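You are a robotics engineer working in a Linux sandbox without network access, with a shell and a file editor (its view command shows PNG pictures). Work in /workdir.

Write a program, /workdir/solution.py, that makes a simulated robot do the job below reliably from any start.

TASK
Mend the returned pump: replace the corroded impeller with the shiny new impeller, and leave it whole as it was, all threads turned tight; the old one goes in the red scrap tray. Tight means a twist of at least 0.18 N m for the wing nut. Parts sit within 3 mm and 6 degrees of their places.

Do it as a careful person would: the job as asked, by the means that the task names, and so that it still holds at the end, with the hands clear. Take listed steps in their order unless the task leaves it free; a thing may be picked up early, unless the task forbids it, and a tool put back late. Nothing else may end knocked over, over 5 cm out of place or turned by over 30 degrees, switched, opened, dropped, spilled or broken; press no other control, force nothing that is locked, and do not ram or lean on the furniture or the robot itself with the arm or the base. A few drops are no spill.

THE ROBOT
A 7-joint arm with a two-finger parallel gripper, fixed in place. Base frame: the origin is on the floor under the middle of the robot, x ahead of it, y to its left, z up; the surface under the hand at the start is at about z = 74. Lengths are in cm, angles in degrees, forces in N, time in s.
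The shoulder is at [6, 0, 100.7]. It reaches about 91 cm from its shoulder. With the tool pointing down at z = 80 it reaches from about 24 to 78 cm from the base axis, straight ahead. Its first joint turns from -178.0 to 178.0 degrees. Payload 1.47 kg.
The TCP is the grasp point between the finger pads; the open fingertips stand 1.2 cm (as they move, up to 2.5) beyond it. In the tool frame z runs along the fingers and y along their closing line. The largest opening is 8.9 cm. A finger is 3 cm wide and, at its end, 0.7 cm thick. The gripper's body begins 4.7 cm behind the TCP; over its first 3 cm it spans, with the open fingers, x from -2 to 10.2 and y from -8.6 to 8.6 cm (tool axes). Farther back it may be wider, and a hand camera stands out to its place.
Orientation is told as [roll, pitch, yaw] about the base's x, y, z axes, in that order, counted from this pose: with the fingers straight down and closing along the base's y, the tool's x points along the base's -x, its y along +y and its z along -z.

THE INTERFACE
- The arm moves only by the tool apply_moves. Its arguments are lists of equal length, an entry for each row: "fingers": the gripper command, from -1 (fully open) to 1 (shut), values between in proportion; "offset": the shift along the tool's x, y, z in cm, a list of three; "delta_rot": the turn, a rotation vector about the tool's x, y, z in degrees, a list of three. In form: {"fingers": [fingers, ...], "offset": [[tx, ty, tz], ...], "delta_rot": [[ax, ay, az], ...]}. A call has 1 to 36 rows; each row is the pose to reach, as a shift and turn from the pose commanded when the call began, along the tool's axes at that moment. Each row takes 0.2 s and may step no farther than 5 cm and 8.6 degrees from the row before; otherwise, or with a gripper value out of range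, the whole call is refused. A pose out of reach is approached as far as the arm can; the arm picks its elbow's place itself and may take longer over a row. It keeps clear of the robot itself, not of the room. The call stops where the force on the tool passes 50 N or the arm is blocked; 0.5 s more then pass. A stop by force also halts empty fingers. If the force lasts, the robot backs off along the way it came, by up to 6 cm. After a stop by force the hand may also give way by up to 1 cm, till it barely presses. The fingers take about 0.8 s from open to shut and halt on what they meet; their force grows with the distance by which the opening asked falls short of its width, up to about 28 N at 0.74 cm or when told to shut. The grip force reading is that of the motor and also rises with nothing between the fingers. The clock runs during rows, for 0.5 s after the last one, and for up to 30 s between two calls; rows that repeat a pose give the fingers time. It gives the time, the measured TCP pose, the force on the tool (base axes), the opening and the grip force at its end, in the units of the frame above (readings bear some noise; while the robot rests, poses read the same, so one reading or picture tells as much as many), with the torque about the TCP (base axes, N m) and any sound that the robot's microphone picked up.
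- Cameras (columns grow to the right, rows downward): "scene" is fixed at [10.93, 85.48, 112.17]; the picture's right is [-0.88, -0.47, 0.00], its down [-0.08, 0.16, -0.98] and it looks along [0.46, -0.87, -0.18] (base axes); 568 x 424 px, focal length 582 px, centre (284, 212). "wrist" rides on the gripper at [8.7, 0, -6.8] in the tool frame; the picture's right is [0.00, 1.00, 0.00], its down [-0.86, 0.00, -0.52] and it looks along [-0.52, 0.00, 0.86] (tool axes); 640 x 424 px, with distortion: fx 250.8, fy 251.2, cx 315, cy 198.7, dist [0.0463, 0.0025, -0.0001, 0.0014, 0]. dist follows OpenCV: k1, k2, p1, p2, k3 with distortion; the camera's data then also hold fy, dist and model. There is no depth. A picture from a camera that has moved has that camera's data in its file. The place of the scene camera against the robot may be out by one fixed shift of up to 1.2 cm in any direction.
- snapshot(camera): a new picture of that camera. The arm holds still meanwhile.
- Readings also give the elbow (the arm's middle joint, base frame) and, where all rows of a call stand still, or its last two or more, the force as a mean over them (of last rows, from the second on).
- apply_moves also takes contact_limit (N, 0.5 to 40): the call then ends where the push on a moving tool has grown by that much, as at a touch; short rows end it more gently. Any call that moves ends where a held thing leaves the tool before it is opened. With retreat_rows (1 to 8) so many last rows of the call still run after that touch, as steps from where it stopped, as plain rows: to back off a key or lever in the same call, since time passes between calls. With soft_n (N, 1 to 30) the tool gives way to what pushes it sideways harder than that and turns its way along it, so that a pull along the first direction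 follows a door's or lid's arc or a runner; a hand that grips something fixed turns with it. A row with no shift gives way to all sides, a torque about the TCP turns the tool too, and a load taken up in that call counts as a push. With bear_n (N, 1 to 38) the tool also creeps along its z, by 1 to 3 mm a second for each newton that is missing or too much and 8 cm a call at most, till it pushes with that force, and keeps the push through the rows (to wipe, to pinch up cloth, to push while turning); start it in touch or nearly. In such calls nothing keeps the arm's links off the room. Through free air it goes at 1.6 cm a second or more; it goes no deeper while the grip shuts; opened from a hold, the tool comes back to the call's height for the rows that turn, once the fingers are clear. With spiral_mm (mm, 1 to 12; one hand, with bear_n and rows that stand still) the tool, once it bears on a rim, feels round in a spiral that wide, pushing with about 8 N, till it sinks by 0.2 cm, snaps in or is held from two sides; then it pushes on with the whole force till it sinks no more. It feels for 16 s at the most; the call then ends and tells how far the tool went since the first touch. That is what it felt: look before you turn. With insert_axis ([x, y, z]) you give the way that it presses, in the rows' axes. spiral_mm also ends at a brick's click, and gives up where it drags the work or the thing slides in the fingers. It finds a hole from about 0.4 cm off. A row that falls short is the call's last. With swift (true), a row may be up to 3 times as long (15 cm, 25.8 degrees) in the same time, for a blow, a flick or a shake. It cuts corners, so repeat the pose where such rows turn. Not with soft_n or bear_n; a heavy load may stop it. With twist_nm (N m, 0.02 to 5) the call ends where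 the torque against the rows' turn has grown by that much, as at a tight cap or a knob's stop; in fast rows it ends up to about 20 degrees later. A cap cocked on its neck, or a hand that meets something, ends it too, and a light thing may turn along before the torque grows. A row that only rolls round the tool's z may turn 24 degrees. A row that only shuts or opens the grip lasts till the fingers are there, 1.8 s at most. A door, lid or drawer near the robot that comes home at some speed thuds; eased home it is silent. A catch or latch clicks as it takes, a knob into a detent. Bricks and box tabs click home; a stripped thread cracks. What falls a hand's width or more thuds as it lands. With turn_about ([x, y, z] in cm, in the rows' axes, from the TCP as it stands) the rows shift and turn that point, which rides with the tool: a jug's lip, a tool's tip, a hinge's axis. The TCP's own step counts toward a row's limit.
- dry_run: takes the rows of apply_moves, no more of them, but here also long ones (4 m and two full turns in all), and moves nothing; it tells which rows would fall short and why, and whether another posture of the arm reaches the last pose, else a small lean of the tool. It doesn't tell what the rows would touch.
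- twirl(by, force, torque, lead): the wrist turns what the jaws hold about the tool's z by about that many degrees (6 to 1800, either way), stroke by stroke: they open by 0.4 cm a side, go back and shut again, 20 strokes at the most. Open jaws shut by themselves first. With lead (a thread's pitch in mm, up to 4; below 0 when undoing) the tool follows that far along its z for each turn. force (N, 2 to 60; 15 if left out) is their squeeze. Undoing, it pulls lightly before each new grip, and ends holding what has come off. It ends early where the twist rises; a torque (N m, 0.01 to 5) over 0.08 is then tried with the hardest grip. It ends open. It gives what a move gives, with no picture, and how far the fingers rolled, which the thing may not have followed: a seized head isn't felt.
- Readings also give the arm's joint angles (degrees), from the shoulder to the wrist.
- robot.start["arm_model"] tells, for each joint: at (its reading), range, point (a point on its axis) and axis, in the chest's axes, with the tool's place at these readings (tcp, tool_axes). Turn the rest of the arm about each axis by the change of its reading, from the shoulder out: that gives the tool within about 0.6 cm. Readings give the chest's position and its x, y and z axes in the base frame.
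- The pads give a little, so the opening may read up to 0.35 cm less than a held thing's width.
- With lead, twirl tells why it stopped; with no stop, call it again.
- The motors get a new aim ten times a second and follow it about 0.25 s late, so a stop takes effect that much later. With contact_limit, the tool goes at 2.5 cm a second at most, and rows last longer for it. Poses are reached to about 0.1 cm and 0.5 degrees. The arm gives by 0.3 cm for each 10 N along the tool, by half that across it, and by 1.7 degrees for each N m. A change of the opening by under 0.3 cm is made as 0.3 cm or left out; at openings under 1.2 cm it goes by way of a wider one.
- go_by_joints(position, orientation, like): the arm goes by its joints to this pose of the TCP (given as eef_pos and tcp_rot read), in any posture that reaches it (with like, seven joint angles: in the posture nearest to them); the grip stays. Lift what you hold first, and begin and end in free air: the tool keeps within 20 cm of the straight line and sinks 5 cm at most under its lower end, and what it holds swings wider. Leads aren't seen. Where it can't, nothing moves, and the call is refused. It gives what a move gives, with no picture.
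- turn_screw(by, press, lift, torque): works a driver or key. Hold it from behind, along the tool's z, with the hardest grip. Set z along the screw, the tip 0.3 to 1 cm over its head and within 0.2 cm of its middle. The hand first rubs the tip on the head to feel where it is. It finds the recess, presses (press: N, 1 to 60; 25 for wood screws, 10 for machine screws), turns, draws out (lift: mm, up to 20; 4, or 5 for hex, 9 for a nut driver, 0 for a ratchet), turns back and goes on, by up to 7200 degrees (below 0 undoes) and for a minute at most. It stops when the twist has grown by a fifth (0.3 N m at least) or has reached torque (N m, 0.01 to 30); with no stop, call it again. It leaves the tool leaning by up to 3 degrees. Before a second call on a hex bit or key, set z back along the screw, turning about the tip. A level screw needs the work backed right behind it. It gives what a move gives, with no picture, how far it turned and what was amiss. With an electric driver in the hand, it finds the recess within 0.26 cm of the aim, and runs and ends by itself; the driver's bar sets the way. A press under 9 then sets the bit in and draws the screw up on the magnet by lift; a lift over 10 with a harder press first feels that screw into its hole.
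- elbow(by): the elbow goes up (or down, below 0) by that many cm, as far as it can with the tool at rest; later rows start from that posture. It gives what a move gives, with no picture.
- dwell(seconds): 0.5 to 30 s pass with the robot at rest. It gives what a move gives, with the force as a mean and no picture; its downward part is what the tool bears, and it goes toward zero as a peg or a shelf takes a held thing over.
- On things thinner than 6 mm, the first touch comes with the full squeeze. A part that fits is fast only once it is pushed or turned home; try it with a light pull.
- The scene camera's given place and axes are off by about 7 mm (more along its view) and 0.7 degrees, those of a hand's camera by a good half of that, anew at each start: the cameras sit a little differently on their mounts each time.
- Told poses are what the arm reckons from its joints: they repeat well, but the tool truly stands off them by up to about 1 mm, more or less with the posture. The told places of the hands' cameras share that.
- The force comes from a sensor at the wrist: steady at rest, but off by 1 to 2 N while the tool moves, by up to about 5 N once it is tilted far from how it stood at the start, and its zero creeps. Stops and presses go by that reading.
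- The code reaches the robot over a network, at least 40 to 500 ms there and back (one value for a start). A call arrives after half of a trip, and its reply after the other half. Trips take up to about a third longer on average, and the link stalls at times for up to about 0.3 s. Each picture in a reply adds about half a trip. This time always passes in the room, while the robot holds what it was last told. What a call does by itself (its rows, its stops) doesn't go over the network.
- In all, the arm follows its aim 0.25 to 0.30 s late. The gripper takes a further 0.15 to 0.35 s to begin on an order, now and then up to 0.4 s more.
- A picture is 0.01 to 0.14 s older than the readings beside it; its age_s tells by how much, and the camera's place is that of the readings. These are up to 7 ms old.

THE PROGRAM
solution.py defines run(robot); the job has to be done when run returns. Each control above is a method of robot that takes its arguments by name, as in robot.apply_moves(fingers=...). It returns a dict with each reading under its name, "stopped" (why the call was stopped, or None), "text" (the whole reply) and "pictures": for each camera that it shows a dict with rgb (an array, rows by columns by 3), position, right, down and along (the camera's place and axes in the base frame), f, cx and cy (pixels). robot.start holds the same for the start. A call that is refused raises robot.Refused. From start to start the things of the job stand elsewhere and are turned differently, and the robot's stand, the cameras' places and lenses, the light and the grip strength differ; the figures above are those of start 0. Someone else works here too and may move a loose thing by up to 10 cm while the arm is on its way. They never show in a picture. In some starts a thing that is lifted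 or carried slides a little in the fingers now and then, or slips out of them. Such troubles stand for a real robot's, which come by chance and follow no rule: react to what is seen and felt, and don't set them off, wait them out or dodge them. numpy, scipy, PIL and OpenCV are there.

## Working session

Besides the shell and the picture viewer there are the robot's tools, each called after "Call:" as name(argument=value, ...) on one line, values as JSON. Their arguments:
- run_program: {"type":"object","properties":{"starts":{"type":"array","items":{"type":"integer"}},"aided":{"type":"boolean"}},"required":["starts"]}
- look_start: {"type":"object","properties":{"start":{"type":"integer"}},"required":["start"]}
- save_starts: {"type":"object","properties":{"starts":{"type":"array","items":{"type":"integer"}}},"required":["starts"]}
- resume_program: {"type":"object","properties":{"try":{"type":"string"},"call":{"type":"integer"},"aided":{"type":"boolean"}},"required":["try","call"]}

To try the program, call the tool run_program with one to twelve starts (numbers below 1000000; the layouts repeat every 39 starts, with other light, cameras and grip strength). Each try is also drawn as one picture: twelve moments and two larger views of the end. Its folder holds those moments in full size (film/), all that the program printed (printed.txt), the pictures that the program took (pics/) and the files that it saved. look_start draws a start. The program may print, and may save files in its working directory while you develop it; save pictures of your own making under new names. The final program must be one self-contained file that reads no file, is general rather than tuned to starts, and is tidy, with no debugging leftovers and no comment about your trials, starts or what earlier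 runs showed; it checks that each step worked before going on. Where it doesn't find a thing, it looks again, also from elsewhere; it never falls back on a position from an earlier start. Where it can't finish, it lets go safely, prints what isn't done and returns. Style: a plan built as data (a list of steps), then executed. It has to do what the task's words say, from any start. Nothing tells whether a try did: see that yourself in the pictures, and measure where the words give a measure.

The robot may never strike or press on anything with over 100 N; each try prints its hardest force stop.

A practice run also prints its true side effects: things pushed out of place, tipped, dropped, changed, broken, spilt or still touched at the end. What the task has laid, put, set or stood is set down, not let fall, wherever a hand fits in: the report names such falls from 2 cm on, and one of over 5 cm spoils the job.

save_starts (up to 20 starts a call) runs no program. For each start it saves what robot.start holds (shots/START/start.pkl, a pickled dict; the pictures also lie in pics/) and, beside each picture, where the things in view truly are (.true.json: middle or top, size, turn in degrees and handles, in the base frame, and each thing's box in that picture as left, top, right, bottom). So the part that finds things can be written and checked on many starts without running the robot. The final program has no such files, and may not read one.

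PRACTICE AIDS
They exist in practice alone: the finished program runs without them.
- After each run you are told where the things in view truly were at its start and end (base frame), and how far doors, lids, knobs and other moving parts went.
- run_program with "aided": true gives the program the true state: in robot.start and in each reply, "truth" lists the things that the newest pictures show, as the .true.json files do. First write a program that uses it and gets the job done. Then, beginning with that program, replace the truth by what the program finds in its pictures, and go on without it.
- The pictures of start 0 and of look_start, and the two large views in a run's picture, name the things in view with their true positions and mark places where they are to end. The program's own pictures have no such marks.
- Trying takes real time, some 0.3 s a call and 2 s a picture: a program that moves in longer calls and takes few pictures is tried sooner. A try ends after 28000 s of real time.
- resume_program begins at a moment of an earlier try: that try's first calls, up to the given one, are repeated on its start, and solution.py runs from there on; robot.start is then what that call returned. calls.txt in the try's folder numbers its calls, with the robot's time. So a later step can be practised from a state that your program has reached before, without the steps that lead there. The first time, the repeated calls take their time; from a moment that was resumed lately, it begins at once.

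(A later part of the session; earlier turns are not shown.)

```bash
cd /workdir; cat src/e_job.py
```

```text
# ---------------------------------------------------------------- the job

@dataclass(eq=False)
class Part:
    name: str
    shape: Shape
    mounted: bool = False
    pose: Pose = None          # where it was last seen or left
    home: Pose = None          # its place on the pump
    hold: Pose = None          # its pose in the tool frame, while it is held
    makeshift: bool = False    # the hold is no good for fitting it
    failed_grasps: list = field(default_factory=list)


class Job:
    def __init__(self, robot):
        self.arm = Arm(robot)
        self.bench = START_SURFACE
        self.pump = self.map = self.hub_top = None
        self.nuts = [Part(f"wing nut {k + 1}", NUT, mounted=True) for k in range(3)]
        self.cover = Part("cover", COVER, mounted=True)
        self.old = Part("corroded impeller", OLD_IMPELLER, mounted=True)
        self.new = Part("new impeller", NEW_IMPELLER)
        self.tray = Part("scrap tray", TRAY)
        self.parts = self.nuts + [self.cover, self.old, self.new, self.tray]

    # -- getting about

    def above(self, tool):
        return within_reach(Pose(level(tool.p, max(tool.p[2], self.bench + TRAVEL_HEIGHT)), tool.R))

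    def square_over(self, p):
        """The tool at a point with its camera to the side, whichever side is nearer."""
        return tool_with_wrist(p, np.copysign(90.0, wrist_angle(self.arm.pose)))

    def rise(self):
        if self.arm.pose.p[2] < self.bench + TRAVEL_HEIGHT - 0.5:
            self.arm.move(self.above(self.arm.pose), rest=0)

    def travel(self, tool):
        """Up, across, and down again with a guard."""
        arm = self.arm
        if apart(arm.pose.p, tool.p) > 1.0 or angle_between(arm.pose, tool) > 10:
            self.rise()
            if arm.move(self.above(tool)):
                raise Setback("the arm met something on its way")
            arm.straighten()
        self.descend(tool)

    def descend(self, tool):
        arm = self.arm
        if tool.p[2] < arm.pose.p[2] - 0.3 and arm.move(tool, step=0.5, contact_limit=5):
            raise Setback("the hand met something on its way down")
        if np.linalg.norm(arm.pose.p - tool.p) > 0.01:
            arm.move(tool)

    def obstacles(self, part, floor):
        """Upright cylinders round all else that stands over a level: x, y, radius, top."""
        pieces = [self.pump(piece) for piece in PUMP_PIECES]
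        for other in self.parts:
            if other is not part and other.pose:
                pieces += map(other.pose, TRAY_RIM if other is self.tray else other.shape.pieces)
        cylinders = np.array([cylinder_round(piece) for piece in pieces])
        return cylinders[cylinders[:, 3] > floor + 0.3]

    def crowding(self, tool, opening, obstacles):
        """A cost for how near the open hand comes to obstacles and to room that was not seen free."""
        points = tool(hand_points(opening))
        beside = np.linalg.norm(points[:, None, :2] - obstacles[:, :2], axis=2) - obstacles[:, 2]
        gap = np.maximum(beside, points[:, 2:] - obstacles[:, 3]).min(initial=np.inf)
        return 8 * max(0, 1.2 - gap) ** 2 + max(0, 3 - self.map.room_at(points))

    def strain(self, tool):
        """A cost for how awkward a pose is for the arm."""
        wrist, tilt = wrist_angle(tool), 180 - tool.tilt
        if abs(wrist) > WRIST_RANGE or reach_margin(tool.raised(2.0)) < 0:
            return np.inf
        return (0.1 * tilt + 0.01 * max(0, abs(wrist) - 100) + 0.002 * abs(wrist - wrist_angle(self.arm.pose))
                + 0.002 * max(0, tilt - 30) * abs(abs(wrist) - 90))

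    def probe(self, p, expected):
        """The height of a top, felt with the shut fingertips."""
        arm = self.arm
        self.rise()
        arm.grip(0.0)
        self.travel(self.above(self.square_over(p)))
        if not arm.lower(arm.pose.p[2] - FINGERTIP - expected - 1.0, limit=4, step=0.4):
            if not arm.lower(4.0, step=0.08):
                raise Setback("nothing was felt where the pump's top should be")
        top = arm.measured.p[2] - FINGERTIP + 0.04
        arm.move(arm.pose.raised(0.6), rest=0)
        return top

    # -- finding things

    def look(self, sought=None):
        """A picture, without the held part and whatever could be taken for the sought one."""
        hidden = []
        for part in self.parts:
            if part.hold:
                hidden += map(self.arm.measured @ part.hold, part.shape.pieces)
            elif sought not in (None, part) and part.pose and part.shape.colour in ("brass", "brown"):
                hidden += map(part.pose, part.shape.pieces)
        if sought is self.cover and apart(sought.pose.p, self.pump.p) > 1.0:
            hidden.append(self.pump(HOUSING))
        return self.arm.look(hidden)

    def hover(self, spot, height, wrist):
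        """Goes to where the camera has a spot a little ahead of it."""
        tool = tool_with_wrist(level(spot, self.bench + height), wrist)
        self.travel(within_reach(tool.shifted((CAMERA_OFFSET - 0.4 * height) * heading(tool.yaw))))

    def find_pump(self):
        arm = self.arm
        arm.grip(0.0)
        height = max(arm.pose.p[2], self.bench + SURVEY_HEIGHT)
        for direction, (out, wrist) in product((0, -35, 35, -70, 70), ((62, 150.0), (56, 90.0), (56, -90.0))):
            arm.swing_to(within_reach(tool_with_wrist(level(out * heading(direction), height), wrist)))
            arm.camera.grey = None
            for guess in pump_candidates([arm.look()], level(60 * heading(direction), self.bench), 32.0):
                if self.measure_pump(guess):
                    return
        raise Failure("no pump was seen")

    def measure_pump(self, guess):
        """Looks at a likely pump from all sides and feels its height; tells whether it is one."""
        arm = self.arm

        def view_from(back, ahead, height, wrist):
            tool = tool_with_wrist(guess.p - back * heading(bearing(guess.p)) + height * UP, wrist)
            self.travel(within_reach(tool.shifted(ahead * heading(tool.yaw))))
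            return arm.look()

        arm.camera.grey = None
        views = [view_from(6, 2, SURVEY_HEIGHT, wrist) for wrist in (90, -90)]
        guess = next(pump_candidates(views, guess.p, 6.0), None)
        if not guess:
            return False
        views += [view_from(back, 4, TRAVEL_HEIGHT + 0.5, wrist)
                  for back, wrist in ((9, -90), (0, -90), (0, 0), (0, 90), (9, 90))]
        knob = COVER_SEAT + COVER.height
        for felt in (False, True):
            if felt:
                self.bench = self.probe(guess.p, self.bench + knob) - knob
            guess, nut_poses = calibrate(views, standing(level(guess.p, self.bench), guess.yaw), arm.camera)
            if not guess:
                arm.camera.error = np.zeros(6)
                self.rise()
                return False
        self.pump = guess
        for nut, pose in zip(self.nuts, nut_poses):
            nut.pose = nut.home = pose
        self.cover.pose = self.cover.home = self.pump.raised(COVER_SEAT)
        self.map = BenchMap(self.pump.p)
        for view in views:
            self.map.add(view)
        return True

    def places_to_look(self, part):
        """Where a part was last, then the patches of its colour that show from high up all round."""
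        middle = (part.pose or self.pump).p
        if part.pose:
            yield middle
        for direction, distance in ((0, 0), (90, 20), (-90, 20), (180, 18), (135, 30), (-135, 30)):
            spot = middle + distance * heading(bearing(middle) + direction)
            for wrist in sorted((90, -90), key=lambda angle: abs(angle - wrist_angle(self.arm.pose))):
                self.hover(spot, SURVEY_HEIGHT, wrist)
                view = self.look(part)
                self.map.add(view)
                spots = [view.point_at(uv, self.bench + 1.0) for uv in patches(view, part.shape, self.bench)]
                yield from sorted((p for p in spots if self.map.room_at(p) > 0), key=lambda p: apart(p, middle))[:2]
        if part is self.cover:
            part.pose = part.home
            yield part.home.p

    def examine(self, part, spot):
        """Looks at a spot from two sides; notes the part's pose and tells whether it is near there."""
        shape, wrists = part.shape, (-90.0, 90.0)
        if 4.0 < apart(spot, self.pump.p) < 12.5:
            facing_pump = wrist_angle(tool_at(spot, bearing(self.pump.p - spot)))
            wrists = [np.clip(wrap(facing_pump + side), -150, 150) for side in (-45, 45)]
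        views = []
        for wrist in sorted(wrists, key=lambda angle: abs(angle - wrist_angle(self.arm.pose))):
            self.hover(spot, TRAVEL_HEIGHT + max(0, 1.4 * shape.radius - 4), wrist)
            views.append(self.look(part))
        crossings = [crossing(views, pair) for pair in product(*(patches(view, shape, self.bench) for view in views))]
        middles = [p for p, miss in crossings if miss < 0.3 * shape.radius
                   and -shape.radius < p[2] - self.bench < TRAVEL_HEIGHT and self.map.room_at(p) > 0]
        for middle in sorted(middles, key=lambda p: apart(p, spot))[:2]:
            fit, pose = fit_part(views, shape, middle, self.bench)
            if fit > 0.55:
                turns = [pose @ standing(np.zeros(3), a) for a in np.arange(0, 360, shape.period)]
                part.pose = min(turns, key=lambda turned: angle_between(turned, part.pose or pose))
                return True
        return False

    def locate(self, part):
        """Finds a part, and notes whether it sits on its stud, studs or shaft."""
        for spot in self.places_to_look(part):
            if self.examine(part, spot) and (apart(part.pose.p, spot) < 4.0 or self.examine(part, part.pose.p)):
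                pose, home = part.pose, part.home
                part.mounted = bool(home and apart(pose.p, home.p) < 0.4 and pose.p[2] < home.p[2] + 1.2)
                return
        raise Failure(f"the {part.name} was not found")

    def measure(self, part):
        """Brings a part's pose up to date from where the hand is; tells whether it is there."""
        shape, view = part.shape, self.look(part)
        middle = part.pose(shape.middle)
        attitudes = [turn(z=a) @ part.pose.R for a in ([0] if shape.marks else range(-16, 17, 8))]
        _, R, (uv,) = best_matches([view], shape, middle, attitudes, 1.0)[0]
        pose = Pose(view.point_at(uv, middle[2]) - R @ shape.middle, R)
        if shape.marks and pose.tilt < 1:
            pose = standing(pose.p, hexagon_yaw(view, pose(shape.height * UP)))
        fit, pose = rated([view], shape, pose, (0, 1) if shape.marks else (0, 1, 5))
        if fit < (0.7 if shape is TRAY else 0.5):
            return False
        part.pose = pose
        return True

    # -- handling

    def best_grasp(self, part):
        obstacles = self.obstacles(part, part.shape.lowest(part.pose))

        def cost(grasp):
            tool = grasp.tool
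            if tool.tilt < 145 or np.isinf(self.strain(tool)):
                return np.inf
            hold = tool.inverse() @ part.pose
            total = self.strain(tool) + self.crowding(tool, grasp.opening, obstacles) + grasp.doubt
            total += 0.2 * (tool_at(tool.p, 0.0, righting_lean(hold)) @ hold).tilt
            total += sum(12 * np.exp(-angle_between(tool, failed) / 25)
                         for failed in part.failed_grasps if apart(tool.p, failed.p) < 2.5)
            if part is self.cover:
                total += 0.05 * abs(abs(wrist_angle(part.home @ hold.inverse())) - 90)
            return total

        return cheapest(grasps(part.shape, part.pose), cost, f"the {part.name} cannot be reached")

    def close_on(self, part, width):
        """Shuts the fingers on a part and notes how it lies in them."""
        arm = self.arm
        before = arm.measured
        arm.grip(0.0)
        if abs(arm.gap - width) > 0.15 + 0.08 * width:
            raise Setback(f"the fingers missed the {part.name}")
        hold = before.inverse() @ part.pose
        part.hold, part.makeshift = Pose(hold.p * [1, 0, 1], hold.R), False

    def pick_up(self, part):
        arm = self.arm
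        chosen = self.best_grasp(part)
        part.failed_grasps.append(chosen.tool)
        arm.grip(chosen.opening)
        self.travel(within_reach(chosen.tool.raised(4.0)))
        if not self.measure(part):
            raise Setback(f"the {part.name} is not where it was seen")
        grasp = min(grasps(part.shape, part.pose), key=lambda g: (
            angle_between(g.tool, chosen.tool) + 5 * np.linalg.norm(g.tool.p - chosen.tool.p)
            + 100 * abs(g.width - chosen.width)))
        self.descend(grasp.tool.backed(2.3))
        self.descend(grasp.tool)
        self.close_on(part, grasp.width)
        part.makeshift = grasp.doubt > 0
        part.failed_grasps.pop()
        self.lift(part)

    def still_held(self, part):
        return bool(part.hold) and self.arm.gap > 0.6 * part.shape.grip_width

    def lift(self, part):
        part.mounted = False
        self.arm.move(self.arm.pose.backed(1.5), step=0.5)
        if not self.still_held(part):
            raise Setback(f"the {part.name} slipped out of the fingers")

    def let_go(self, part):
        arm = self.arm
        if part.hold:
            part.pose, part.hold = arm.measured @ part.hold, None
        arm.grip(max(arm.gap + 1.4, part.shape.opening))
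        arm.move(within_reach(arm.pose.backed(4.0)))

    def free_spot(self, part):
        """A bare place near the pump where the hand has room."""
        bench, points = self.map, self.map.points
        radius = part.shape.radius
        space = np.minimum(bench.distances(bench.bare) - radius, bench.from_middle - 13.0 - radius / 2)
        for other in self.parts:
            if other is not part and other.pose and not other.mounted:
                space = np.minimum(space, bench.distances_from(other.pose.p) - other.shape.radius - radius - 1.0)
        out = np.hypot(points[..., 0], points[..., 1])
        cost = ((bench.from_middle + bench.distances_from(self.arm.pose.p)) / 2 + 10 * np.maximum(0, 3.5 - space)
                + 2 * np.maximum(0, 14 - bench.room) + np.maximum(0, 52 - out) + 3 * np.maximum(0, out - 70))
        best = np.unravel_index(cost.argmin(), cost.shape)
        if space[best] < 1.0:
            raise Failure(f"there is no room on the bench for the {part.name}")
        return points[best]

    def resting_tool(self, part, spot, lean):
        """The tool's pose, at a lean, when the held part or a fingertip touches down at a spot."""
        tools, obstacles, opening = [], self.obstacles(part, spot[2]), self.arm.gap + 1.6
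        for yaw in range(0, 360, 15):
            tool = tool_at(np.zeros(3), yaw, lean)
            pose = tool @ part.hold
            lowest = min(part.shape.lowest(pose), tool(hand_points(opening))[:, 2].min())
            tools.append(tool.shifted(spot - level(pose(part.shape.middle), lowest)))
        return cheapest(tools, lambda tool: self.strain(tool) + self.crowding(tool, opening, obstacles),
                        f"the place for the {part.name} cannot be reached")

    def set_down(self, part, spot, lean):
        self.travel(self.resting_tool(part, spot, lean).raised(1.5))
        if not (self.still_held(part) and self.arm.lower(2.8)):
            raise Setback(f"the {part.name} did not touch down")
        self.let_go(part)
        if part.pose.tilt < 60:
            part.pose = standing(level(part.pose.p, spot[2]), part.pose.yaw)

    def park(self, part):
        """Stands the held part on the bench, righting it if it had fallen over."""
        spot = self.free_spot(part)
        try:
            self.set_down(part, spot, righting_lean(part.hold))
        except Setback:
            self.map.bare &= self.map.distances_from(spot) > 1.0
            raise
        if not self.measure(part):
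            self.locate(part)

    def scrap(self, part):
        lean = 0.0 if part.makeshift else righting_lean(part.hold)
        self.travel(self.above(self.resting_tool(part, self.tray.pose(TRAY_FLOOR * UP), lean)))
        if not self.measure(self.tray):
            self.locate(self.tray)
        self.set_down(part, self.tray.pose(TRAY_FLOOR * UP), lean)
        self.locate(self.tray)
        self.locate(part)
        x, y, z = self.tray.pose.inverse()(part.pose(part.shape.middle))
        if abs(x) > 5.5 or abs(y) > 4.0 or z > TRAY.height:
            raise Setback(f"the {part.name} is not in the tray")

    def recover(self, part):
        """Gets the hand clear after a mishap. A part that is still held is to be taken anew."""
        if self.still_held(part) and not part.mounted:
            part.makeshift = True
            self.arm.move(within_reach(self.arm.pose.raised(2.5)), step=0.3)
        else:
            self.let_go(part)
        self.rise()

    def carry(self, part, take_off, put):
        """Takes a part from the pump or the bench and puts it somewhere, afresh after any mishap."""
        mishap = None
        for _ in range(ATTEMPTS):
            try:
                if mishap:
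                    self.recover(part)
                if not part.hold:
                    if mishap or not part.mounted:
                        self.locate(part)
                    (take_off if part.mounted else self.pick_up)(part)
                if put in (self.park, self.scrap) or not part.makeshift:
                    return put(part)
                self.park(part)
                mishap = None
            except Setback as setback:
                mishap = setback
        raise Failure(str(mishap or f"the {part.name} could not be stood upright"))

    # -- the nuts

    def turn_nut(self, nut, wrist, **guards):
        """Turns the held nut till the wrist is at an angle; the hand's sway tells where the stud is."""
        arm = self.arm
        before, angle = arm.measured.p, wrist - wrist_angle(arm.pose)
        stopped = arm.roll(angle, **guards)
        if not stopped and abs(angle) > 150:
            nut.home = nut.home.shifted(level(0.4 * ((before + arm.measured.p) / 2 - nut.home.p), 0.0))
        return stopped

    def regrip_nut(self, nut, back, z):
        """Opens the fingers, turns the wrist back by half a turn, and shuts them on the wings."""
        arm = self.arm
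        arm.grip(ROUND_THE_WINGS)
        arm.roll(back)
        arm.move(Pose(level(nut.home.p, z), arm.pose.R), rest=0)
        arm.grip(0.0)
        if abs(arm.gap - NUT.grip_width) > 0.2:
            raise Setback(f"the fingers missed the {nut.name}")

    def comes_off(self):
        """A light pull on the held nut; the hand goes back if the thread still holds."""
        arm = self.arm
        start = arm.pose
        arm.move(start.raised(0.45), step=0.15, rest=2)
        if arm.reading["contact_force"][2] > -2.5:
            return True
        arm.move(start, rest=0)
        return False

    def unscrew(self, nut):
        arm = self.arm
        self.rise()
        arm.grip(ROUND_THE_WINGS)
        tool = tool_at(nut.pose.p + NUT.grip_height * UP, nut.pose.yaw)
        self.travel(tool_with_wrist(tool.p, wrap(wrist_angle(tool) - 60.0, 180.0) + 60.0))
        self.close_on(nut, NUT.grip_width)
        threads_end = self.bench + STUD_TOP - PILOT_DEPTH + NUT.grip_height
        for _ in range(2 * HALF_TURNS):
            self.turn_nut(nut, -90.0)
            if arm.pose.p[2] > threads_end - 1.2 * PITCH and self.comes_off():
                nut.hold = Pose(np.array([0, 0, NUT.grip_height]), POINTING_DOWN)
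                return self.lift(nut)
            self.regrip_nut(nut, 180.0, min(arm.pose.p[2] + PITCH / 2, threads_end))
        raise Failure(f"the {nut.name} does not come off")

    def screw_on(self, nut):
        arm = self.arm
        start = level(nut.home.p, self.bench + STUD_TOP - PILOT_DEPTH)
        tools = [standing(start, nut.home.yaw + a) @ nut.hold.inverse() for a in (33, 213)]
        tool = min(tools, key=lambda tool: abs(wrist_angle(tool) + 70.0))
        self.travel(tool.raised(1.2))
        arm.lower(1.6, limit=2, step=0.06)
        if arm.measured.p[2] > tool.p[2] + 0.2:
            arm.bear(5, spiral_mm=3)
        if abs(arm.measured.p[2] - tool.p[2]) > 0.2 or not self.still_held(nut):
            raise Setback(f"the {nut.name} did not go onto its stud")
        arm.move(Pose(level(arm.pose.p, tool.p[2] - 0.08), tool.R))
        self.turn_nut(nut, 90.0)
        self.regrip_nut(nut, -180.0, arm.pose.p[2] - PITCH / 2)
        self.turn_nut(nut, 90.0)
        if self.comes_off():
            raise Setback(f"the thread of the {nut.name} did not take")
        nut.mounted = True
        self.tighten(nut, 270.0 - wrist_angle(tool))

    def resists(self, twist):
        """Turns the held nut on by small steps; tells whether it came to resist with a twist."""
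        arm = self.arm
        while arm.twist < twist:
            if wrist_angle(arm.pose) > 150.0:
                return False
            arm.roll(np.clip((twist - arm.twist) / 0.02, 2.0, 10.0))
        return True

    def tighten(self, nut, turned):
        """Screws a started nut down and tight; it must take about as many turns as its thread has."""
        arm = self.arm
        seat = self.bench + NUT_SEAT + NUT.grip_height
        while turned < 180.0 * (HALF_TURNS + 4):
            self.regrip_nut(nut, -180.0, max(arm.pose.p[2] - PITCH / 2, seat - 0.05))
            begin = wrist_angle(arm.pose)
            stopped = self.turn_nut(nut, 90.0, twist_nm=0.12)
            if turned + wrist_angle(arm.pose) - begin < 180.0 * (HALF_TURNS - 2.5):
                if stopped and self.resists(0.15):
                    raise Setback(f"the {nut.name} binds before it is down")
            elif stopped and self.resists(TIGHTENING_TWIST):
                self.let_go(nut)
                nut.pose = standing(nut.home.p, nut.pose.yaw)
                return
            turned += wrist_angle(arm.pose) - begin
        raise Setback(f"the {nut.name} does not get tight")

    # -- the cover and the impellers

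    def grasp_mounted(self, part):
        self.rise()
        self.arm.grip(part.shape.opening)
        part.pose = part.home.raised(max(0.0, part.pose.p[2] - part.home.p[2]))
        self.travel(self.square_over(part.pose(part.shape.grip_height * UP)))
        self.close_on(part, part.shape.grip_width)

    def pull_off(self, part):
        arm = self.arm
        self.grasp_mounted(part)
        clear = arm.pose.p[2] + part.home.p[2] - part.pose.p[2] + 2.1
        if part is self.cover:
            arm.move(Pose(level(arm.pose.p, clear), arm.pose.R), step=0.15)
        else:
            self.work_along(part, clear)
        if arm.measured.p[2] < clear - 0.4:
            raise Setback(f"the {part.name} is stuck")
        self.lift(part)

    def work_along(self, part, goal):
        """Moves a tight impeller along its shaft, twisting it to and fro under a light force."""
        arm = self.arm
        way, idle = np.sign(goal - arm.pose.p[2]), 0
        for _ in range(24):
            resistance = -way * arm.reading["contact_force"][2]
            left = goal - arm.pose.p[2]
            if idle > 2 or (abs(left) < 0.01 and resistance < 4):
                return
            advance = np.clip(left, -0.3, 0.3) if resistance < 7 else 0.0
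            held, grasp, before = arm.pose @ part.hold, part.hold.inverse(), arm.measured.p[2]
            arm.follow([held.raised(advance * min(1, (i + 1) / 12)).turned(twist) @ grasp
                        for i, twist in enumerate([6, 0, -6, 0] * 4 + [0])])
            idle = idle + 1 if abs(arm.measured.p[2] - before) < 0.04 else 0

    def look_into_pump(self):
        tool = self.square_over(level(self.pump.p, self.bench + 13.4))
        self.travel(tool.shifted(7.5 * heading(tool.yaw)))
        return self.look()

    def inspect_shaft(self):
        """Notes how high the old impeller sits and how the shaft's hexagon is turned."""
        hub = self.pump.p + (IMPELLER_SEAT + OLD_IMPELLER.height) * UP
        self.hub_top = self.probe(hub, hub[2])
        yaw = hexagon_yaw(self.look_into_pump(), hub - 0.5 * UP, bright=True)
        self.old.pose = self.old.home = self.new.home = standing(self.pump.p + IMPELLER_SEAT * UP, yaw)

    def offer(self, part, entry):
        """Brings the held part just over its studs or its shaft; gives the tool's pose at the seat."""
        def tool_for(angle):
            return part.home.turned(angle) @ part.hold.inverse()

        tool = tool_for(cheapest(np.arange(0, 360, part.shape.period),
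                                 lambda angle: self.strain(tool_for(angle)) + (part is self.cover) * angle,
                                 f"the place of the {part.name} cannot be reached"))
        self.travel(tool.raised(entry + 0.8))
        return tool

    def fit_impeller(self, part):
        arm = self.arm
        seat = self.offer(part, SHAFT_LENGTH).p[2]
        arm.lower(SHAFT_LENGTH + 1.2, limit=4, step=0.1)
        self.work_along(part, seat - 0.4)
        if arm.measured.p[2] > seat + SHAFT_LENGTH - 0.5:
            arm.bear(8, spiral_mm=4)
            self.work_along(part, seat - 0.4)
        if arm.measured.p[2] > seat + SHAFT_LENGTH - 0.5:
            raise Setback(f"the {part.name} did not go onto its shaft")
        part.mounted = True
        for _ in range(4):
            self.let_go(part)
            high = self.probe(part.home.p, self.hub_top) - self.hub_top
            part.pose = part.home.raised(high)
            yaw = hexagon_yaw(self.look_into_pump(), part.pose(part.shape.height * UP))
            askew = wrap(yaw - part.home.yaw, part.shape.period)
            if abs(high) < 0.15 and abs(askew) < 3.5:
                part.pose = None
                return
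            self.grasp_mounted(part)
            arm.move(arm.pose.turned(-askew))
            self.work_along(part, arm.pose.p[2] - high - 0.5)
        raise Setback(f"the {part.name} does not go home")

    def fit_cover(self, part):
        arm = self.arm
        entry = STUD_TOP - COVER_SEAT
        seat = self.offer(part, entry).p[2]
        arm.lower(entry + 1.4, limit=5, step=0.1)
        if arm.measured.p[2] > seat + 0.3:
            arm.bear(8, spiral_mm=4)
        if arm.measured.p[2] > seat + entry - 0.7:
            raise Setback("the cover did not go onto its studs")
        self.let_go(part)
        part.pose, part.mounted = part.home, True
        top = part.home.p[2] + COVER.height
        for push in (0, 10, 25):
            if push:
                arm.lower(1.0)
                arm.bear(push)
            if abs(self.probe(part.home.p, top) - top) < 0.15:
                return
        raise Setback("the cover does not go down")

    # -- the end

    def withdraw(self):
        self.hover(self.pump.p - 10 * heading(bearing(self.pump.p)), SURVEY_HEIGHT, 90.0)

    def give_up(self):
        """Puts down what is held and takes the hand clear, as far as each of these still goes."""
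        arm = self.arm
        for part in self.parts:
            with suppress(Failure, arm.robot.Refused):
                if part.hold:
                    self.recover(part)
                if part.hold:
                    self.set_down(part, self.free_spot(part), 0.0)
        with suppress(Failure, arm.robot.Refused):
            if any(map(self.still_held, self.parts)):
                arm.lower(arm.pose.p[2] - self.bench, limit=4, step=0.4)
            arm.grip(arm.gap + 1.4)
            self.rise()


def cheapest(choices, cost, otherwise):
    least, choice = min(((cost(choice), choice) for choice in choices), key=lambda pair: pair[0])
    if np.isinf(least):
        raise Failure(otherwise)
    return choice


def plan(job):
    """The steps in order: (what it is, what does it, its arguments)."""
    return [
        ("find the pump", job.find_pump, ()),
        ("find the scrap tray", job.locate, (job.tray,)),
        ("find the new impeller", job.locate, (job.new,)),
        *[(f"take off {nut.name}", job.carry, (nut, job.unscrew, job.park)) for nut in job.nuts],
        ("take off the cover", job.carry, (job.cover, job.pull_off, job.park)),
        ("see how the impeller sits", job.inspect_shaft, ()),
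        ("put the corroded impeller in the scrap tray", job.carry, (job.old, job.pull_off, job.scrap)),
        ("fit the new impeller", job.carry, (job.new, job.pull_off, job.fit_impeller)),
        ("put the cover back", job.carry, (job.cover, job.pull_off, job.fit_cover)),
        *[(f"screw on {nut.name}", job.carry, (nut, job.unscrew, job.screw_on)) for nut in job.nuts],
        ("take the hand clear", job.withdraw, ()),
    ]


def run(robot):
    job = Job(robot)
    steps = plan(job)
    for index, (name, action, arguments) in enumerate(steps):
        try:
            action(*arguments)
        except (Failure, robot.Refused) as trouble:
            job.give_up()
            print(f"Stopped at '{name}': {trouble}.")
            print("Not done: " + "; ".join(step[0] for step in steps[index:]) + ".")
            return
    print("The pump is mended.")
```

```bash
cd /workdir; cat src/b_view.py src/c_bench.py
```

```text
# ---------------------------------------------------------------- pictures

@dataclass
class Camera:
    """What has been learnt about the wrist camera: its error on the mount, the bench's colour."""
    error: np.ndarray = field(default_factory=lambda: np.zeros(6))
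    grey: np.ndarray = None


def hull_order(points):
    return cv2.convexHull(points.astype(np.float32), returnPoints=False).ravel()


def paint(polygons, shape, corner=(0, 0)):
    image = np.zeros(shape, np.uint8)
    for q in polygons:
        q = np.clip(q[hull_order(q)] - corner, -2000, 2000)
        cv2.fillConvexPoly(image, np.round(q * 16).astype(np.int32), 1, cv2.LINE_8, 4)
    return image


def disc(radius):
    size = 2 * int(round(radius)) + 1
    return cv2.getStructuringElement(cv2.MORPH_ELLIPSE, (size, size))


def sample(image, uv, how=cv2.INTER_LINEAR):
    uv = np.clip(uv, -1e4, 1e4).astype(np.float32)
    return cv2.remap(image, uv[..., 0], uv[..., 1], how)


class View:
    """A picture of the wrist camera, with its projection and its colour masks."""

    def __init__(self, picture, tool, gap, camera, hidden=()):
        self.camera, self.tool = camera, tool
        self.focal = np.array([picture["f"], picture.get("fy", picture["f"])])
        self.centre = np.array([picture["cx"], picture["cy"]])
        self.dist = np.array(picture.get("dist", np.zeros(5)), float)
        axes = np.c_[picture["right"], picture["down"], picture["along"]]
        self.told = Pose(np.array(picture["position"], float), Rotation.from_matrix(axes).as_matrix())
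        self.size = picture["rgb"].shape[:2]

        in_front = [tool(piece) for piece in finger_pieces(gap)] + [
            piece for piece in hidden if ((piece - self.told.p) @ self.told.R[:, 2]).min() > 1.0]
        covered = paint([self.pixels(piece) for piece in in_front], self.size)
        covered[-36:] = 1
        self.open = 1 - cv2.dilate(covered, disc(4 if camera.error.any() else 14))

        rgb = picture["rgb"].astype(np.float32)
        if camera.grey is None:
            camera.grey = np.median(rgb[self.open > 0], axis=0)
        r, g, b = np.moveaxis(rgb * (110.0 / camera.grey).astype(np.float32), 2, 0)
        self.light = (r + g + b) / 3
        self.channels = np.dstack([self.light / 2, r - b, g - (r + b) / 2])
        warm, yellow = (r - b) / (r + b + 12), (g - b) / (g + b + 12)
        masks = {"brass": (np.minimum(yellow, 0.7 * warm) > 0.11) & (yellow > 0.4 * warm),
                 "brown": (warm > 0.1) & (yellow > 0.1 * warm) & (yellow < 0.55 * warm),
                 "blue": warm < -0.12,
                 "red": (warm > 0.17) & (yellow < 0.15 * warm)}
        self.mask = {name: (mask * self.open).astype(np.float32) for name, mask in masks.items()}
        self.tint = np.hypot(warm, yellow)

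    @property
    def pose(self):
        error = self.camera.error
        return self.told @ Pose(error[3:], turn(*error[:3]))

    def pixels(self, points):
        pose = self.pose
        q = (points - pose.p) @ pose.R
        flat = q[..., :2] / np.maximum(q[..., 2:], 1e-3)
        x, y = flat[..., 0], flat[..., 1]
        rr = np.minimum(x * x + y * y, 9.0)
        k1, k2, p1, p2, k3 = self.dist
        k = 1 + rr * (k1 + rr * (k2 + rr * k3))
        bent = np.stack([x * k + 2 * p1 * x * y + p2 * (rr + 2 * x * x),
                         y * k + 2 * p2 * x * y + p1 * (rr + 2 * y * y)], -1)
        return bent * self.focal + self.centre

    def outlines(self, pieces, pose):
        corners = self.pixels(pose(np.concatenate(pieces)))
        return np.split(corners, np.cumsum([len(piece) for piece in pieces])[:-1])

    def ray(self, uv):
        K = np.array([[self.focal[0], 0, self.centre[0]], [0, self.focal[1], self.centre[1]], [0, 0, 1]])
        x, y = cv2.undistortPoints(np.array([[uv]], float), K, self.dist).ravel()
        return self.pose.R @ [x, y, 1.0]

    def point_at(self, uv, z):
        origin, ray = self.pose.p, self.ray(uv)
        return origin + ray * (z - origin[2]) / min(ray[2], -0.05)

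    def scale_at(self, p):
        """Pixels for each cm at a point."""
        pose = self.pose
        return self.focal[0] / max((p - pose.p) @ pose.R[:, 2], 1.0)


def grid(middle, half, cell):
    """Points of a level square, rows along y and columns along x."""
    steps = np.arange(-round(half / cell), round(half / cell) + 1) * cell
    x, y = np.meshgrid(middle[0] + steps, middle[1] + steps)
    return np.dstack([x, y, np.full_like(x, middle[2])])


def match(view, shape, pose, reach):
    """Slides a shape's silhouette over its colour's mask: the best overlap and the pixel shift."""
    polygons = view.outlines(shape.pieces, pose)
    corners = np.concatenate(polygons)
    rim = max(2, round(0.25 * view.scale_at(pose.p)))
    low, high = corners.min(0).astype(int) - rim - 1, corners.max(0).astype(int) + rim + 2
    if (high < 0).any() or (low > view.size[::-1]).any() or (high - low).max() > 400:
        return 0.0, np.zeros(2)
    inside = paint(polygons, tuple(high - low)[::-1], low).astype(np.float32)
    around = cv2.dilate(inside, disc(rim)) - inside
    reach = int(np.ceil(reach))
    window = tuple(high - low + 2 * reach)
    crop = np.float32([[1, 0, reach - low[0]], [0, 1, reach - low[1]]])
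    colour = cv2.warpAffine(view.mask[shape.colour], crop, window)
    visible = cv2.warpAffine(view.open.astype(np.float32), crop, window)
    hit = cv2.matchTemplate(colour, inside, cv2.TM_CCORR)
    spill = cv2.matchTemplate(colour, around, cv2.TM_CCORR)
    seen = np.maximum(cv2.matchTemplate(visible, inside, cv2.TM_CCORR), 0.6 * inside.sum())
    _, score, _, at = cv2.minMaxLoc(hit / (seen + spill + 1))
    return score, np.array(at, float) - reach


def depth_inside(polygons, points):
    depth = np.full(len(points), -1e9)
    for q in polygons:
        q = q[hull_order(q)]
        side = np.roll(q, -1, 0) - q
        normal = np.c_[side[:, 1], -side[:, 0]] / np.maximum(np.hypot(*side.T), 1e-9)[:, None]
        depth = np.maximum(depth, ((q * normal).sum(1) - points @ normal.T).min(1))
    return depth


class Edges:
    """Points along the outline of some polygons, each paired with the nearest edge in a picture."""

    def __init__(self, view, polygons, reach):
        corners = np.concatenate(polygons)
        first, second, share, offset = [], [], [], 0
        for i, q in enumerate(polygons):
            a = hull_order(q)
            b = np.roll(a, -1)
            length = np.r_[0, np.cumsum(np.hypot(*(q[b] - q[a]).T))]
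            along = np.linspace(0, length[-1], int(min(length[-1] / 1.5, 120)), endpoint=False)
            k = np.searchsorted(length, along, "right") - 1
            t = ((along - length[k]) / np.diff(length)[k])[:, None]
            free = depth_inside(polygons[:i] + polygons[i + 1:], q[a[k]] * (1 - t) + q[b[k]] * t) < -0.7
            first.append(offset + a[k][free])
            second.append(offset + b[k][free])
            share.append(t[free])
            offset += len(q)
        self.first, self.second, self.share = map(np.concatenate, (first, second, share))
        side = corners[self.second] - corners[self.first]
        self.normal = np.c_[side[:, 1], -side[:, 0]] / np.hypot(*side.T)[:, None]
        points = self.points(polygons)

        steps = np.arange(-reach - 0.75, reach + 0.76, 0.25)
        lines = points[:, None] + self.normal[:, None] * steps[None, :, None]
        self.visible = sample(view.open, lines, cv2.INTER_NEAREST).all(1)
        profile = sample(view.channels, lines, cv2.INTER_CUBIC)
        slope = np.linalg.norm(profile[:, 4:] - profile[:, :-4], axis=2)
        before, here, after = slope[:, :-2], slope[:, 1:-1], slope[:, 2:]
        merit = np.sqrt(here) * np.exp(-0.5 * (steps[3:-3] / reach) ** 2) * ((here > before) & (here >= after))
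        best = np.arange(len(points)), merit.argmax(1)
        bend = np.minimum(before[best] - 2 * here[best] + after[best], -1e-6)
        shift = steps[3:-3][best[1]] + np.clip(0.125 * (before[best] - after[best]) / bend, -0.25, 0.25)
        self.found = self.visible & (merit[best] > 2)
        self.target = points + self.normal * shift[:, None]

    def points(self, polygons):
        corners = np.concatenate(polygons)
        return corners[self.first] * (1 - self.share) + corners[self.second] * self.share

    def misses(self, polygons):
        return ((self.points(polygons) - self.target) * self.normal).sum(1)[self.found]


def align(model, start, stiffness, reaches=(3.0, 2.0, 1.5)):
    """Fits model(x), a list of (view, polygons), to the pictures' edges.

    Gives x and the share of the visible outline that lies on an edge.
    """
    x = start = np.array(start, float)
    for reach in reaches:
        edges = [Edges(view, polygons, reach) for view, polygons in model(x)]

        def misses(x):
            return np.concatenate([e.misses(polygons) for e, (_, polygons) in zip(edges, model(x))])

        x = least_squares(lambda x: np.r_[misses(x), (x - start) * stiffness], x,
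                          loss="cauchy", f_scale=reach / 4, max_nfev=25, ftol=1e-4).x
    return x, (np.abs(misses(x)) < 0.8).sum() / max(sum(e.visible.sum() for e in edges), 20)


def refine(views, shape, pose, freedom=(0, 1, 5), reaches=(3.0, 2.0, 1.5)):
    """Fits the chosen ones of a part's x, y, z and three turns to its edges in some views."""
    freedom = list(freedom)

    def posed(x):
        change = np.zeros(6)
        change[freedom] = x
        return Pose(pose.p + change[:3], turn(*change[3:]) @ pose.R)

    def model(x):
        at = posed(x)
        return [(view, view.outlines(pieces, at)) for view in views
                for pieces in [shape.pieces] + [[mark] for mark in shape.marks]]

    stiffness = np.array([0.5, 0.5, 0.5, 0.02, 0.02, 0.02])[freedom]
    x, quality = align(model, np.zeros(len(freedom)), stiffness, reaches)
    return posed(x), quality


def hexagon_yaw(view, middle, bright=False):
    """Direction of a corner of the dark (or bright) hexagon round a point."""
    points = grid(middle, 0.9, 0.025)
    image = cv2.GaussianBlur(sample(view.light, view.pixels(points), cv2.INTER_CUBIC), (0, 0), 1.0)
    slope = cv2.Sobel(image, cv2.CV_32F, 1, 0) + 1j * cv2.Sobel(image, cv2.CV_32F, 0, 1)
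    offset = (points[..., 0] - middle[0]) + 1j * (points[..., 1] - middle[1])
    weight = np.abs(slope) ** 2 * np.exp(-0.5 * ((np.abs(offset) - (0.32 if bright else 0.45)) / 0.14) ** 2)
    weight *= np.cos(np.angle(slope) - np.angle(offset)) * (-1 if bright else 1) > 0.7
    sixfold = (weight * np.exp(6j * np.angle(slope))).sum()
    return wrap(np.degrees(np.angle(sixfold)) / 6 + 30.0, 60.0)


def pump_candidates(views, middle, half):
    """Places where a blue disc has three brass spots round it, best first."""
    cell = 0.4
    points = grid(middle + (NUT_SEAT + 1.0) * UP, half, cell)
    angles = np.arange(0, 120, 6.0)
    score = np.ones((len(angles),) + points.shape[:2], np.float32)
    for view in views:
        uv = view.pixels(points)
        hidden = 1 - view.open.astype(np.float32)
        blue = sample(view.mask["blue"] + 0.3 * hidden, uv)
        brass = cv2.GaussianBlur(sample(view.mask["brass"] + 0.05 * hidden, uv), (0, 0), 0.7 / cell)
        core, wide = disc(3.6 / cell).astype(np.float32), disc(11 / cell).astype(np.float32)
        filled = cv2.filter2D(blue, -1, core / core.sum())
        alone = 1 - cv2.filter2D(blue, -1, wide / wide.sum())
        for i, angle in enumerate(angles):
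            spots = [cv2.warpAffine(brass, np.c_[np.eye(2), -STUD_RADIUS / cell * heading(angle + a)[:2]],
                                    brass.shape[::-1]) for a in (0, 120, 240)]
            score[i] *= filled ** 2 * alone * np.prod(np.clip(spots, 0, 0.4) / 0.4, axis=0) ** 0.5
    best = score.max(0) ** (1 / len(views))
    for _ in range(3):
        row, column = np.unravel_index(best.argmax(), best.shape)
        if best[row, column] > 0.1:
            yield standing(level(points[row, column], middle[2]), angles[score[:, row, column].argmax()])
        cv2.circle(best, (int(column), int(row)), int(10 / cell), 0.0, -1)


def stud(pump, k, height=0.0):
    return pump.p + STUD_RADIUS * heading(pump.yaw + 120.0 * k) + height * UP


def calibrate(views, pump, camera):
    """Fits the pump's place, its nuts' turns and the camera's error to views from several sides."""
    def nut_at(x, k):
        return standing(stud(standing(level(x, pump.p[2]), x[2]), k, NUT_SEAT), x[3 + k])

    x = np.r_[pump.p[:2], pump.yaw, np.zeros(3), camera.error]
    for reach in (1.8, 0.6):
        sightings = []
        for k in range(3):
            trials = {yaw: [match(view, NUT, standing(nut_at(x, k).p, yaw), reach * view.scale_at(nut_at(x, k).p))
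                            for view in views] for yaw in range(0, 180, 10)}
            x[3 + k] = max(trials, key=lambda yaw: sum(score for score, _ in trials[yaw]))
            sightings += [(view, k, view.pixels(nut_at(x, k).p + UP) + shift)
                          for view, (score, shift) in zip(views, trials[x[3 + k]]) if score > 0.4]
        if len(sightings) < 7:
            return None, None

        def misses(y):
            camera.error = y[6:]
            return np.concatenate([view.pixels(nut_at(y, k).p + UP) - uv for view, k, uv in sightings]
                                  + [y[6:], y[3:6] - x[3:6]])

        x = least_squares(misses, x, loss="soft_l1").x
        x = least_squares(misses, x, loss="cauchy").x
        camera.error = x[6:]

    def model(y):
        camera.error = y[6:]
        return [(view, view.outlines(NUT.pieces, nut_at(y, k))) for view in views for k in range(3)]

    x, quality = align(model, x, np.r_[np.full(6, 0.01), np.ones(6)])
    camera.error = x[6:]
    if quality < 0.5:
        return None, None
    return standing(level(x, pump.p[2]), x[2]), [nut_at(x, k) for k in range(3)]


def crossing(views, pixels):
    """The point nearest to the rays through a pixel of each view, and how far it misses them."""
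    rays = [view.ray(uv) for view, uv in zip(views, pixels)]
    across = [np.eye(3) - np.outer(ray, ray) / (ray @ ray) for ray in rays]
    point = np.linalg.solve(sum(across), sum(a @ view.pose.p for a, view in zip(across, views)))
    return point, max(np.linalg.norm(a @ (point - view.pose.p)) for a, view in zip(across, views))


def patches(view, shape, bench):
    """The middles of the patches that have a shape's colour and about its size."""
    mask = cv2.morphologyEx(view.mask[shape.colour], cv2.MORPH_CLOSE, disc(2)).astype(np.uint8)
    _, _, stats, centres = cv2.connectedComponentsWithStats(mask)
    for stat, centre in zip(stats[1:], centres[1:]):
        if stat[cv2.CC_STAT_AREA] > 15:
            pose = standing(level(view.point_at(centre, bench + shape.height / 2), bench), 0.0)
            area = paint(view.outlines(shape.pieces, pose), view.size).sum()
            if 0.2 * area < stat[cv2.CC_STAT_AREA] < 6 * area:
                yield centre


def upright_attitudes(shape):
    return [turn(z=a) for a in ([0.0] if shape.marks else np.arange(0, shape.period, 7.5))]


def fallen_attitudes(shape):
    spins = [0.0] if shape.marks else np.arange(0, shape.period, 30.0)
    return [turn(*(tilt * heading(way))) @ turn(z=spin) for tilt in range(0, 181, 20) for spin in spins
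            for way in np.linspace(0, 360, 1 + int(16 * np.sin(np.radians(tilt))), endpoint=False)]


def best_matches(views, shape, middle, attitudes, reach):
    """The attitudes in which a shape near a point covers its colour, best first.

    Each comes as its score, itself and the pixel of the shape's middle in each view.
    """
    trials = []
    for R in attitudes:
        pose = Pose(middle - R @ shape.middle, R)
        scores, shifts = zip(*(match(view, shape, pose, reach * view.scale_at(middle)) for view in views))
        trials.append((np.mean(scores), R, [view.pixels(middle) + shift for view, shift in zip(views, shifts)]))
    return sorted(trials, key=lambda trial: -trial[0])


def rated(views, shape, pose, freedom):
    """A pose refined by the edges, after a figure from 0 to 1 for how well it then fits."""
    pose, quality = refine(views, shape, pose, freedom)
    return np.sqrt(quality * np.mean([match(view, shape, pose, 1)[0] for view in views])), pose


def fit_part(views, shape, middle, bench):
    """A part's pose near a point, and how well it fits: standing on the bench, raised, or fallen."""
    yaw = () if shape.marks else (5,)
    flat = level(middle, bench + shape.height / 2)
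    for reach in (0.7, 0.3):
        _, R, pixels = best_matches(views, shape, flat, upright_attitudes(shape), reach * shape.radius)[0]
        flat = np.mean([view.point_at(uv, flat[2]) for view, uv in zip(views, pixels)], axis=0)
    fits = [rated(views, shape, Pose(flat - shape.middle, R), (0, 1) + yaw)]
    if shape is TRAY or fits[0][0] > 0.85:
        return fits[0]

    for reach in (0.7, 0.3):
        _, R, pixels = best_matches(views, shape, middle, upright_attitudes(shape), reach * shape.radius)[0]
        middle = crossing(views, pixels)[0]
    fits.append(rated(views, shape, Pose(middle - shape.middle, R), (0, 1, 2) + yaw))
    if fits[1][0] < 0.85:
        for _, R, pixels in best_matches(views, shape, middle, fallen_attitudes(shape), 0.4 * shape.radius)[:8]:
            fits.append(rated(views, shape, Pose(crossing(views, pixels)[0] - R @ shape.middle, R), range(6)))
    doubts = [0.0, 0.03] + [0.06] * 8
    return max(((fit - doubt, pose) for (fit, pose), doubt in zip(fits, doubts) if shape.lowest(pose) > bench - 0.5),
               key=lambda trial: trial[0])


class BenchMap:
    """Where the bench has been seen bare, and how far its free room reaches."""
    HALF, CELL = 50.0, 0.5

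    def __init__(self, middle):
        self.middle = middle
        self.points = grid(middle, self.HALF, self.CELL)
        self.from_middle = self.distances_from(middle)
        self.bare = np.zeros(self.from_middle.shape, bool)
        self.low = self.from_middle < 12.0
        self.room = np.zeros(self.bare.shape, np.float32)

    def bare_in(self, view):
        light = cv2.GaussianBlur(np.log(view.light + 10), (0, 0), 1.2)
        slope = np.hypot(cv2.Sobel(light, cv2.CV_32F, 1, 0), cv2.Sobel(light, cv2.CV_32F, 0, 1)) / 8
        plain = (slope < 0.016) & (cv2.blur(view.tint, (5, 5)) < 0.075) & (view.open > 0)
        plain = cv2.morphologyEx(plain.astype(np.uint8), cv2.MORPH_OPEN, disc(3))
        labels = cv2.connectedComponents(plain, connectivity=4)[1].astype(np.float32)
        labels = sample(labels, view.pixels(self.points), cv2.INTER_NEAREST).astype(int)
        seed = self.bare if self.bare.any() else np.abs(self.from_middle - 12.0) < 2.0
        share = np.bincount(labels[seed], minlength=labels.max() + 1) / np.maximum(np.bincount(labels.ravel()), 1)
        counts = np.bincount(labels[seed], minlength=labels.max() + 1)
        share[0] = counts[0] = 0
        return (labels > 0) & ((labels == counts.argmax()) | (share[labels] > 0.7))

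    def add(self, view):
        self.bare |= self.bare_in(view)
        uv = view.pixels(self.points)
        self.low |= (sample(view.mask["red"], uv) > 0.5)
        region = cv2.morphologyEx((self.bare | self.low).astype(np.uint8), cv2.MORPH_CLOSE, disc(4))
        outlines = cv2.findContours(region, cv2.RETR_EXTERNAL, cv2.CHAIN_APPROX_SIMPLE)[0]
        region = cv2.drawContours(np.zeros_like(region), [max(outlines, key=cv2.contourArea)], 0, 1, -1)
        self.room = self.distances(region) - self.distances(1 - region)

    def distances(self, region):
        return cv2.distanceTransform(region.astype(np.uint8), cv2.DIST_L2, 5) * self.CELL

    def distances_from(self, p):
        return np.linalg.norm(self.points[..., :2] - p[:2], axis=2)

    def room_at(self, points):
        """How far inside the free room the worst of some points lies."""
        cells = (np.atleast_2d(points)[:, :2] - self.middle[:2] + self.HALF) / self.CELL
        column, row = np.clip(np.round(cells).astype(int), 0, len(self.room) - 1).T
        return self.room[row, column].min()
```

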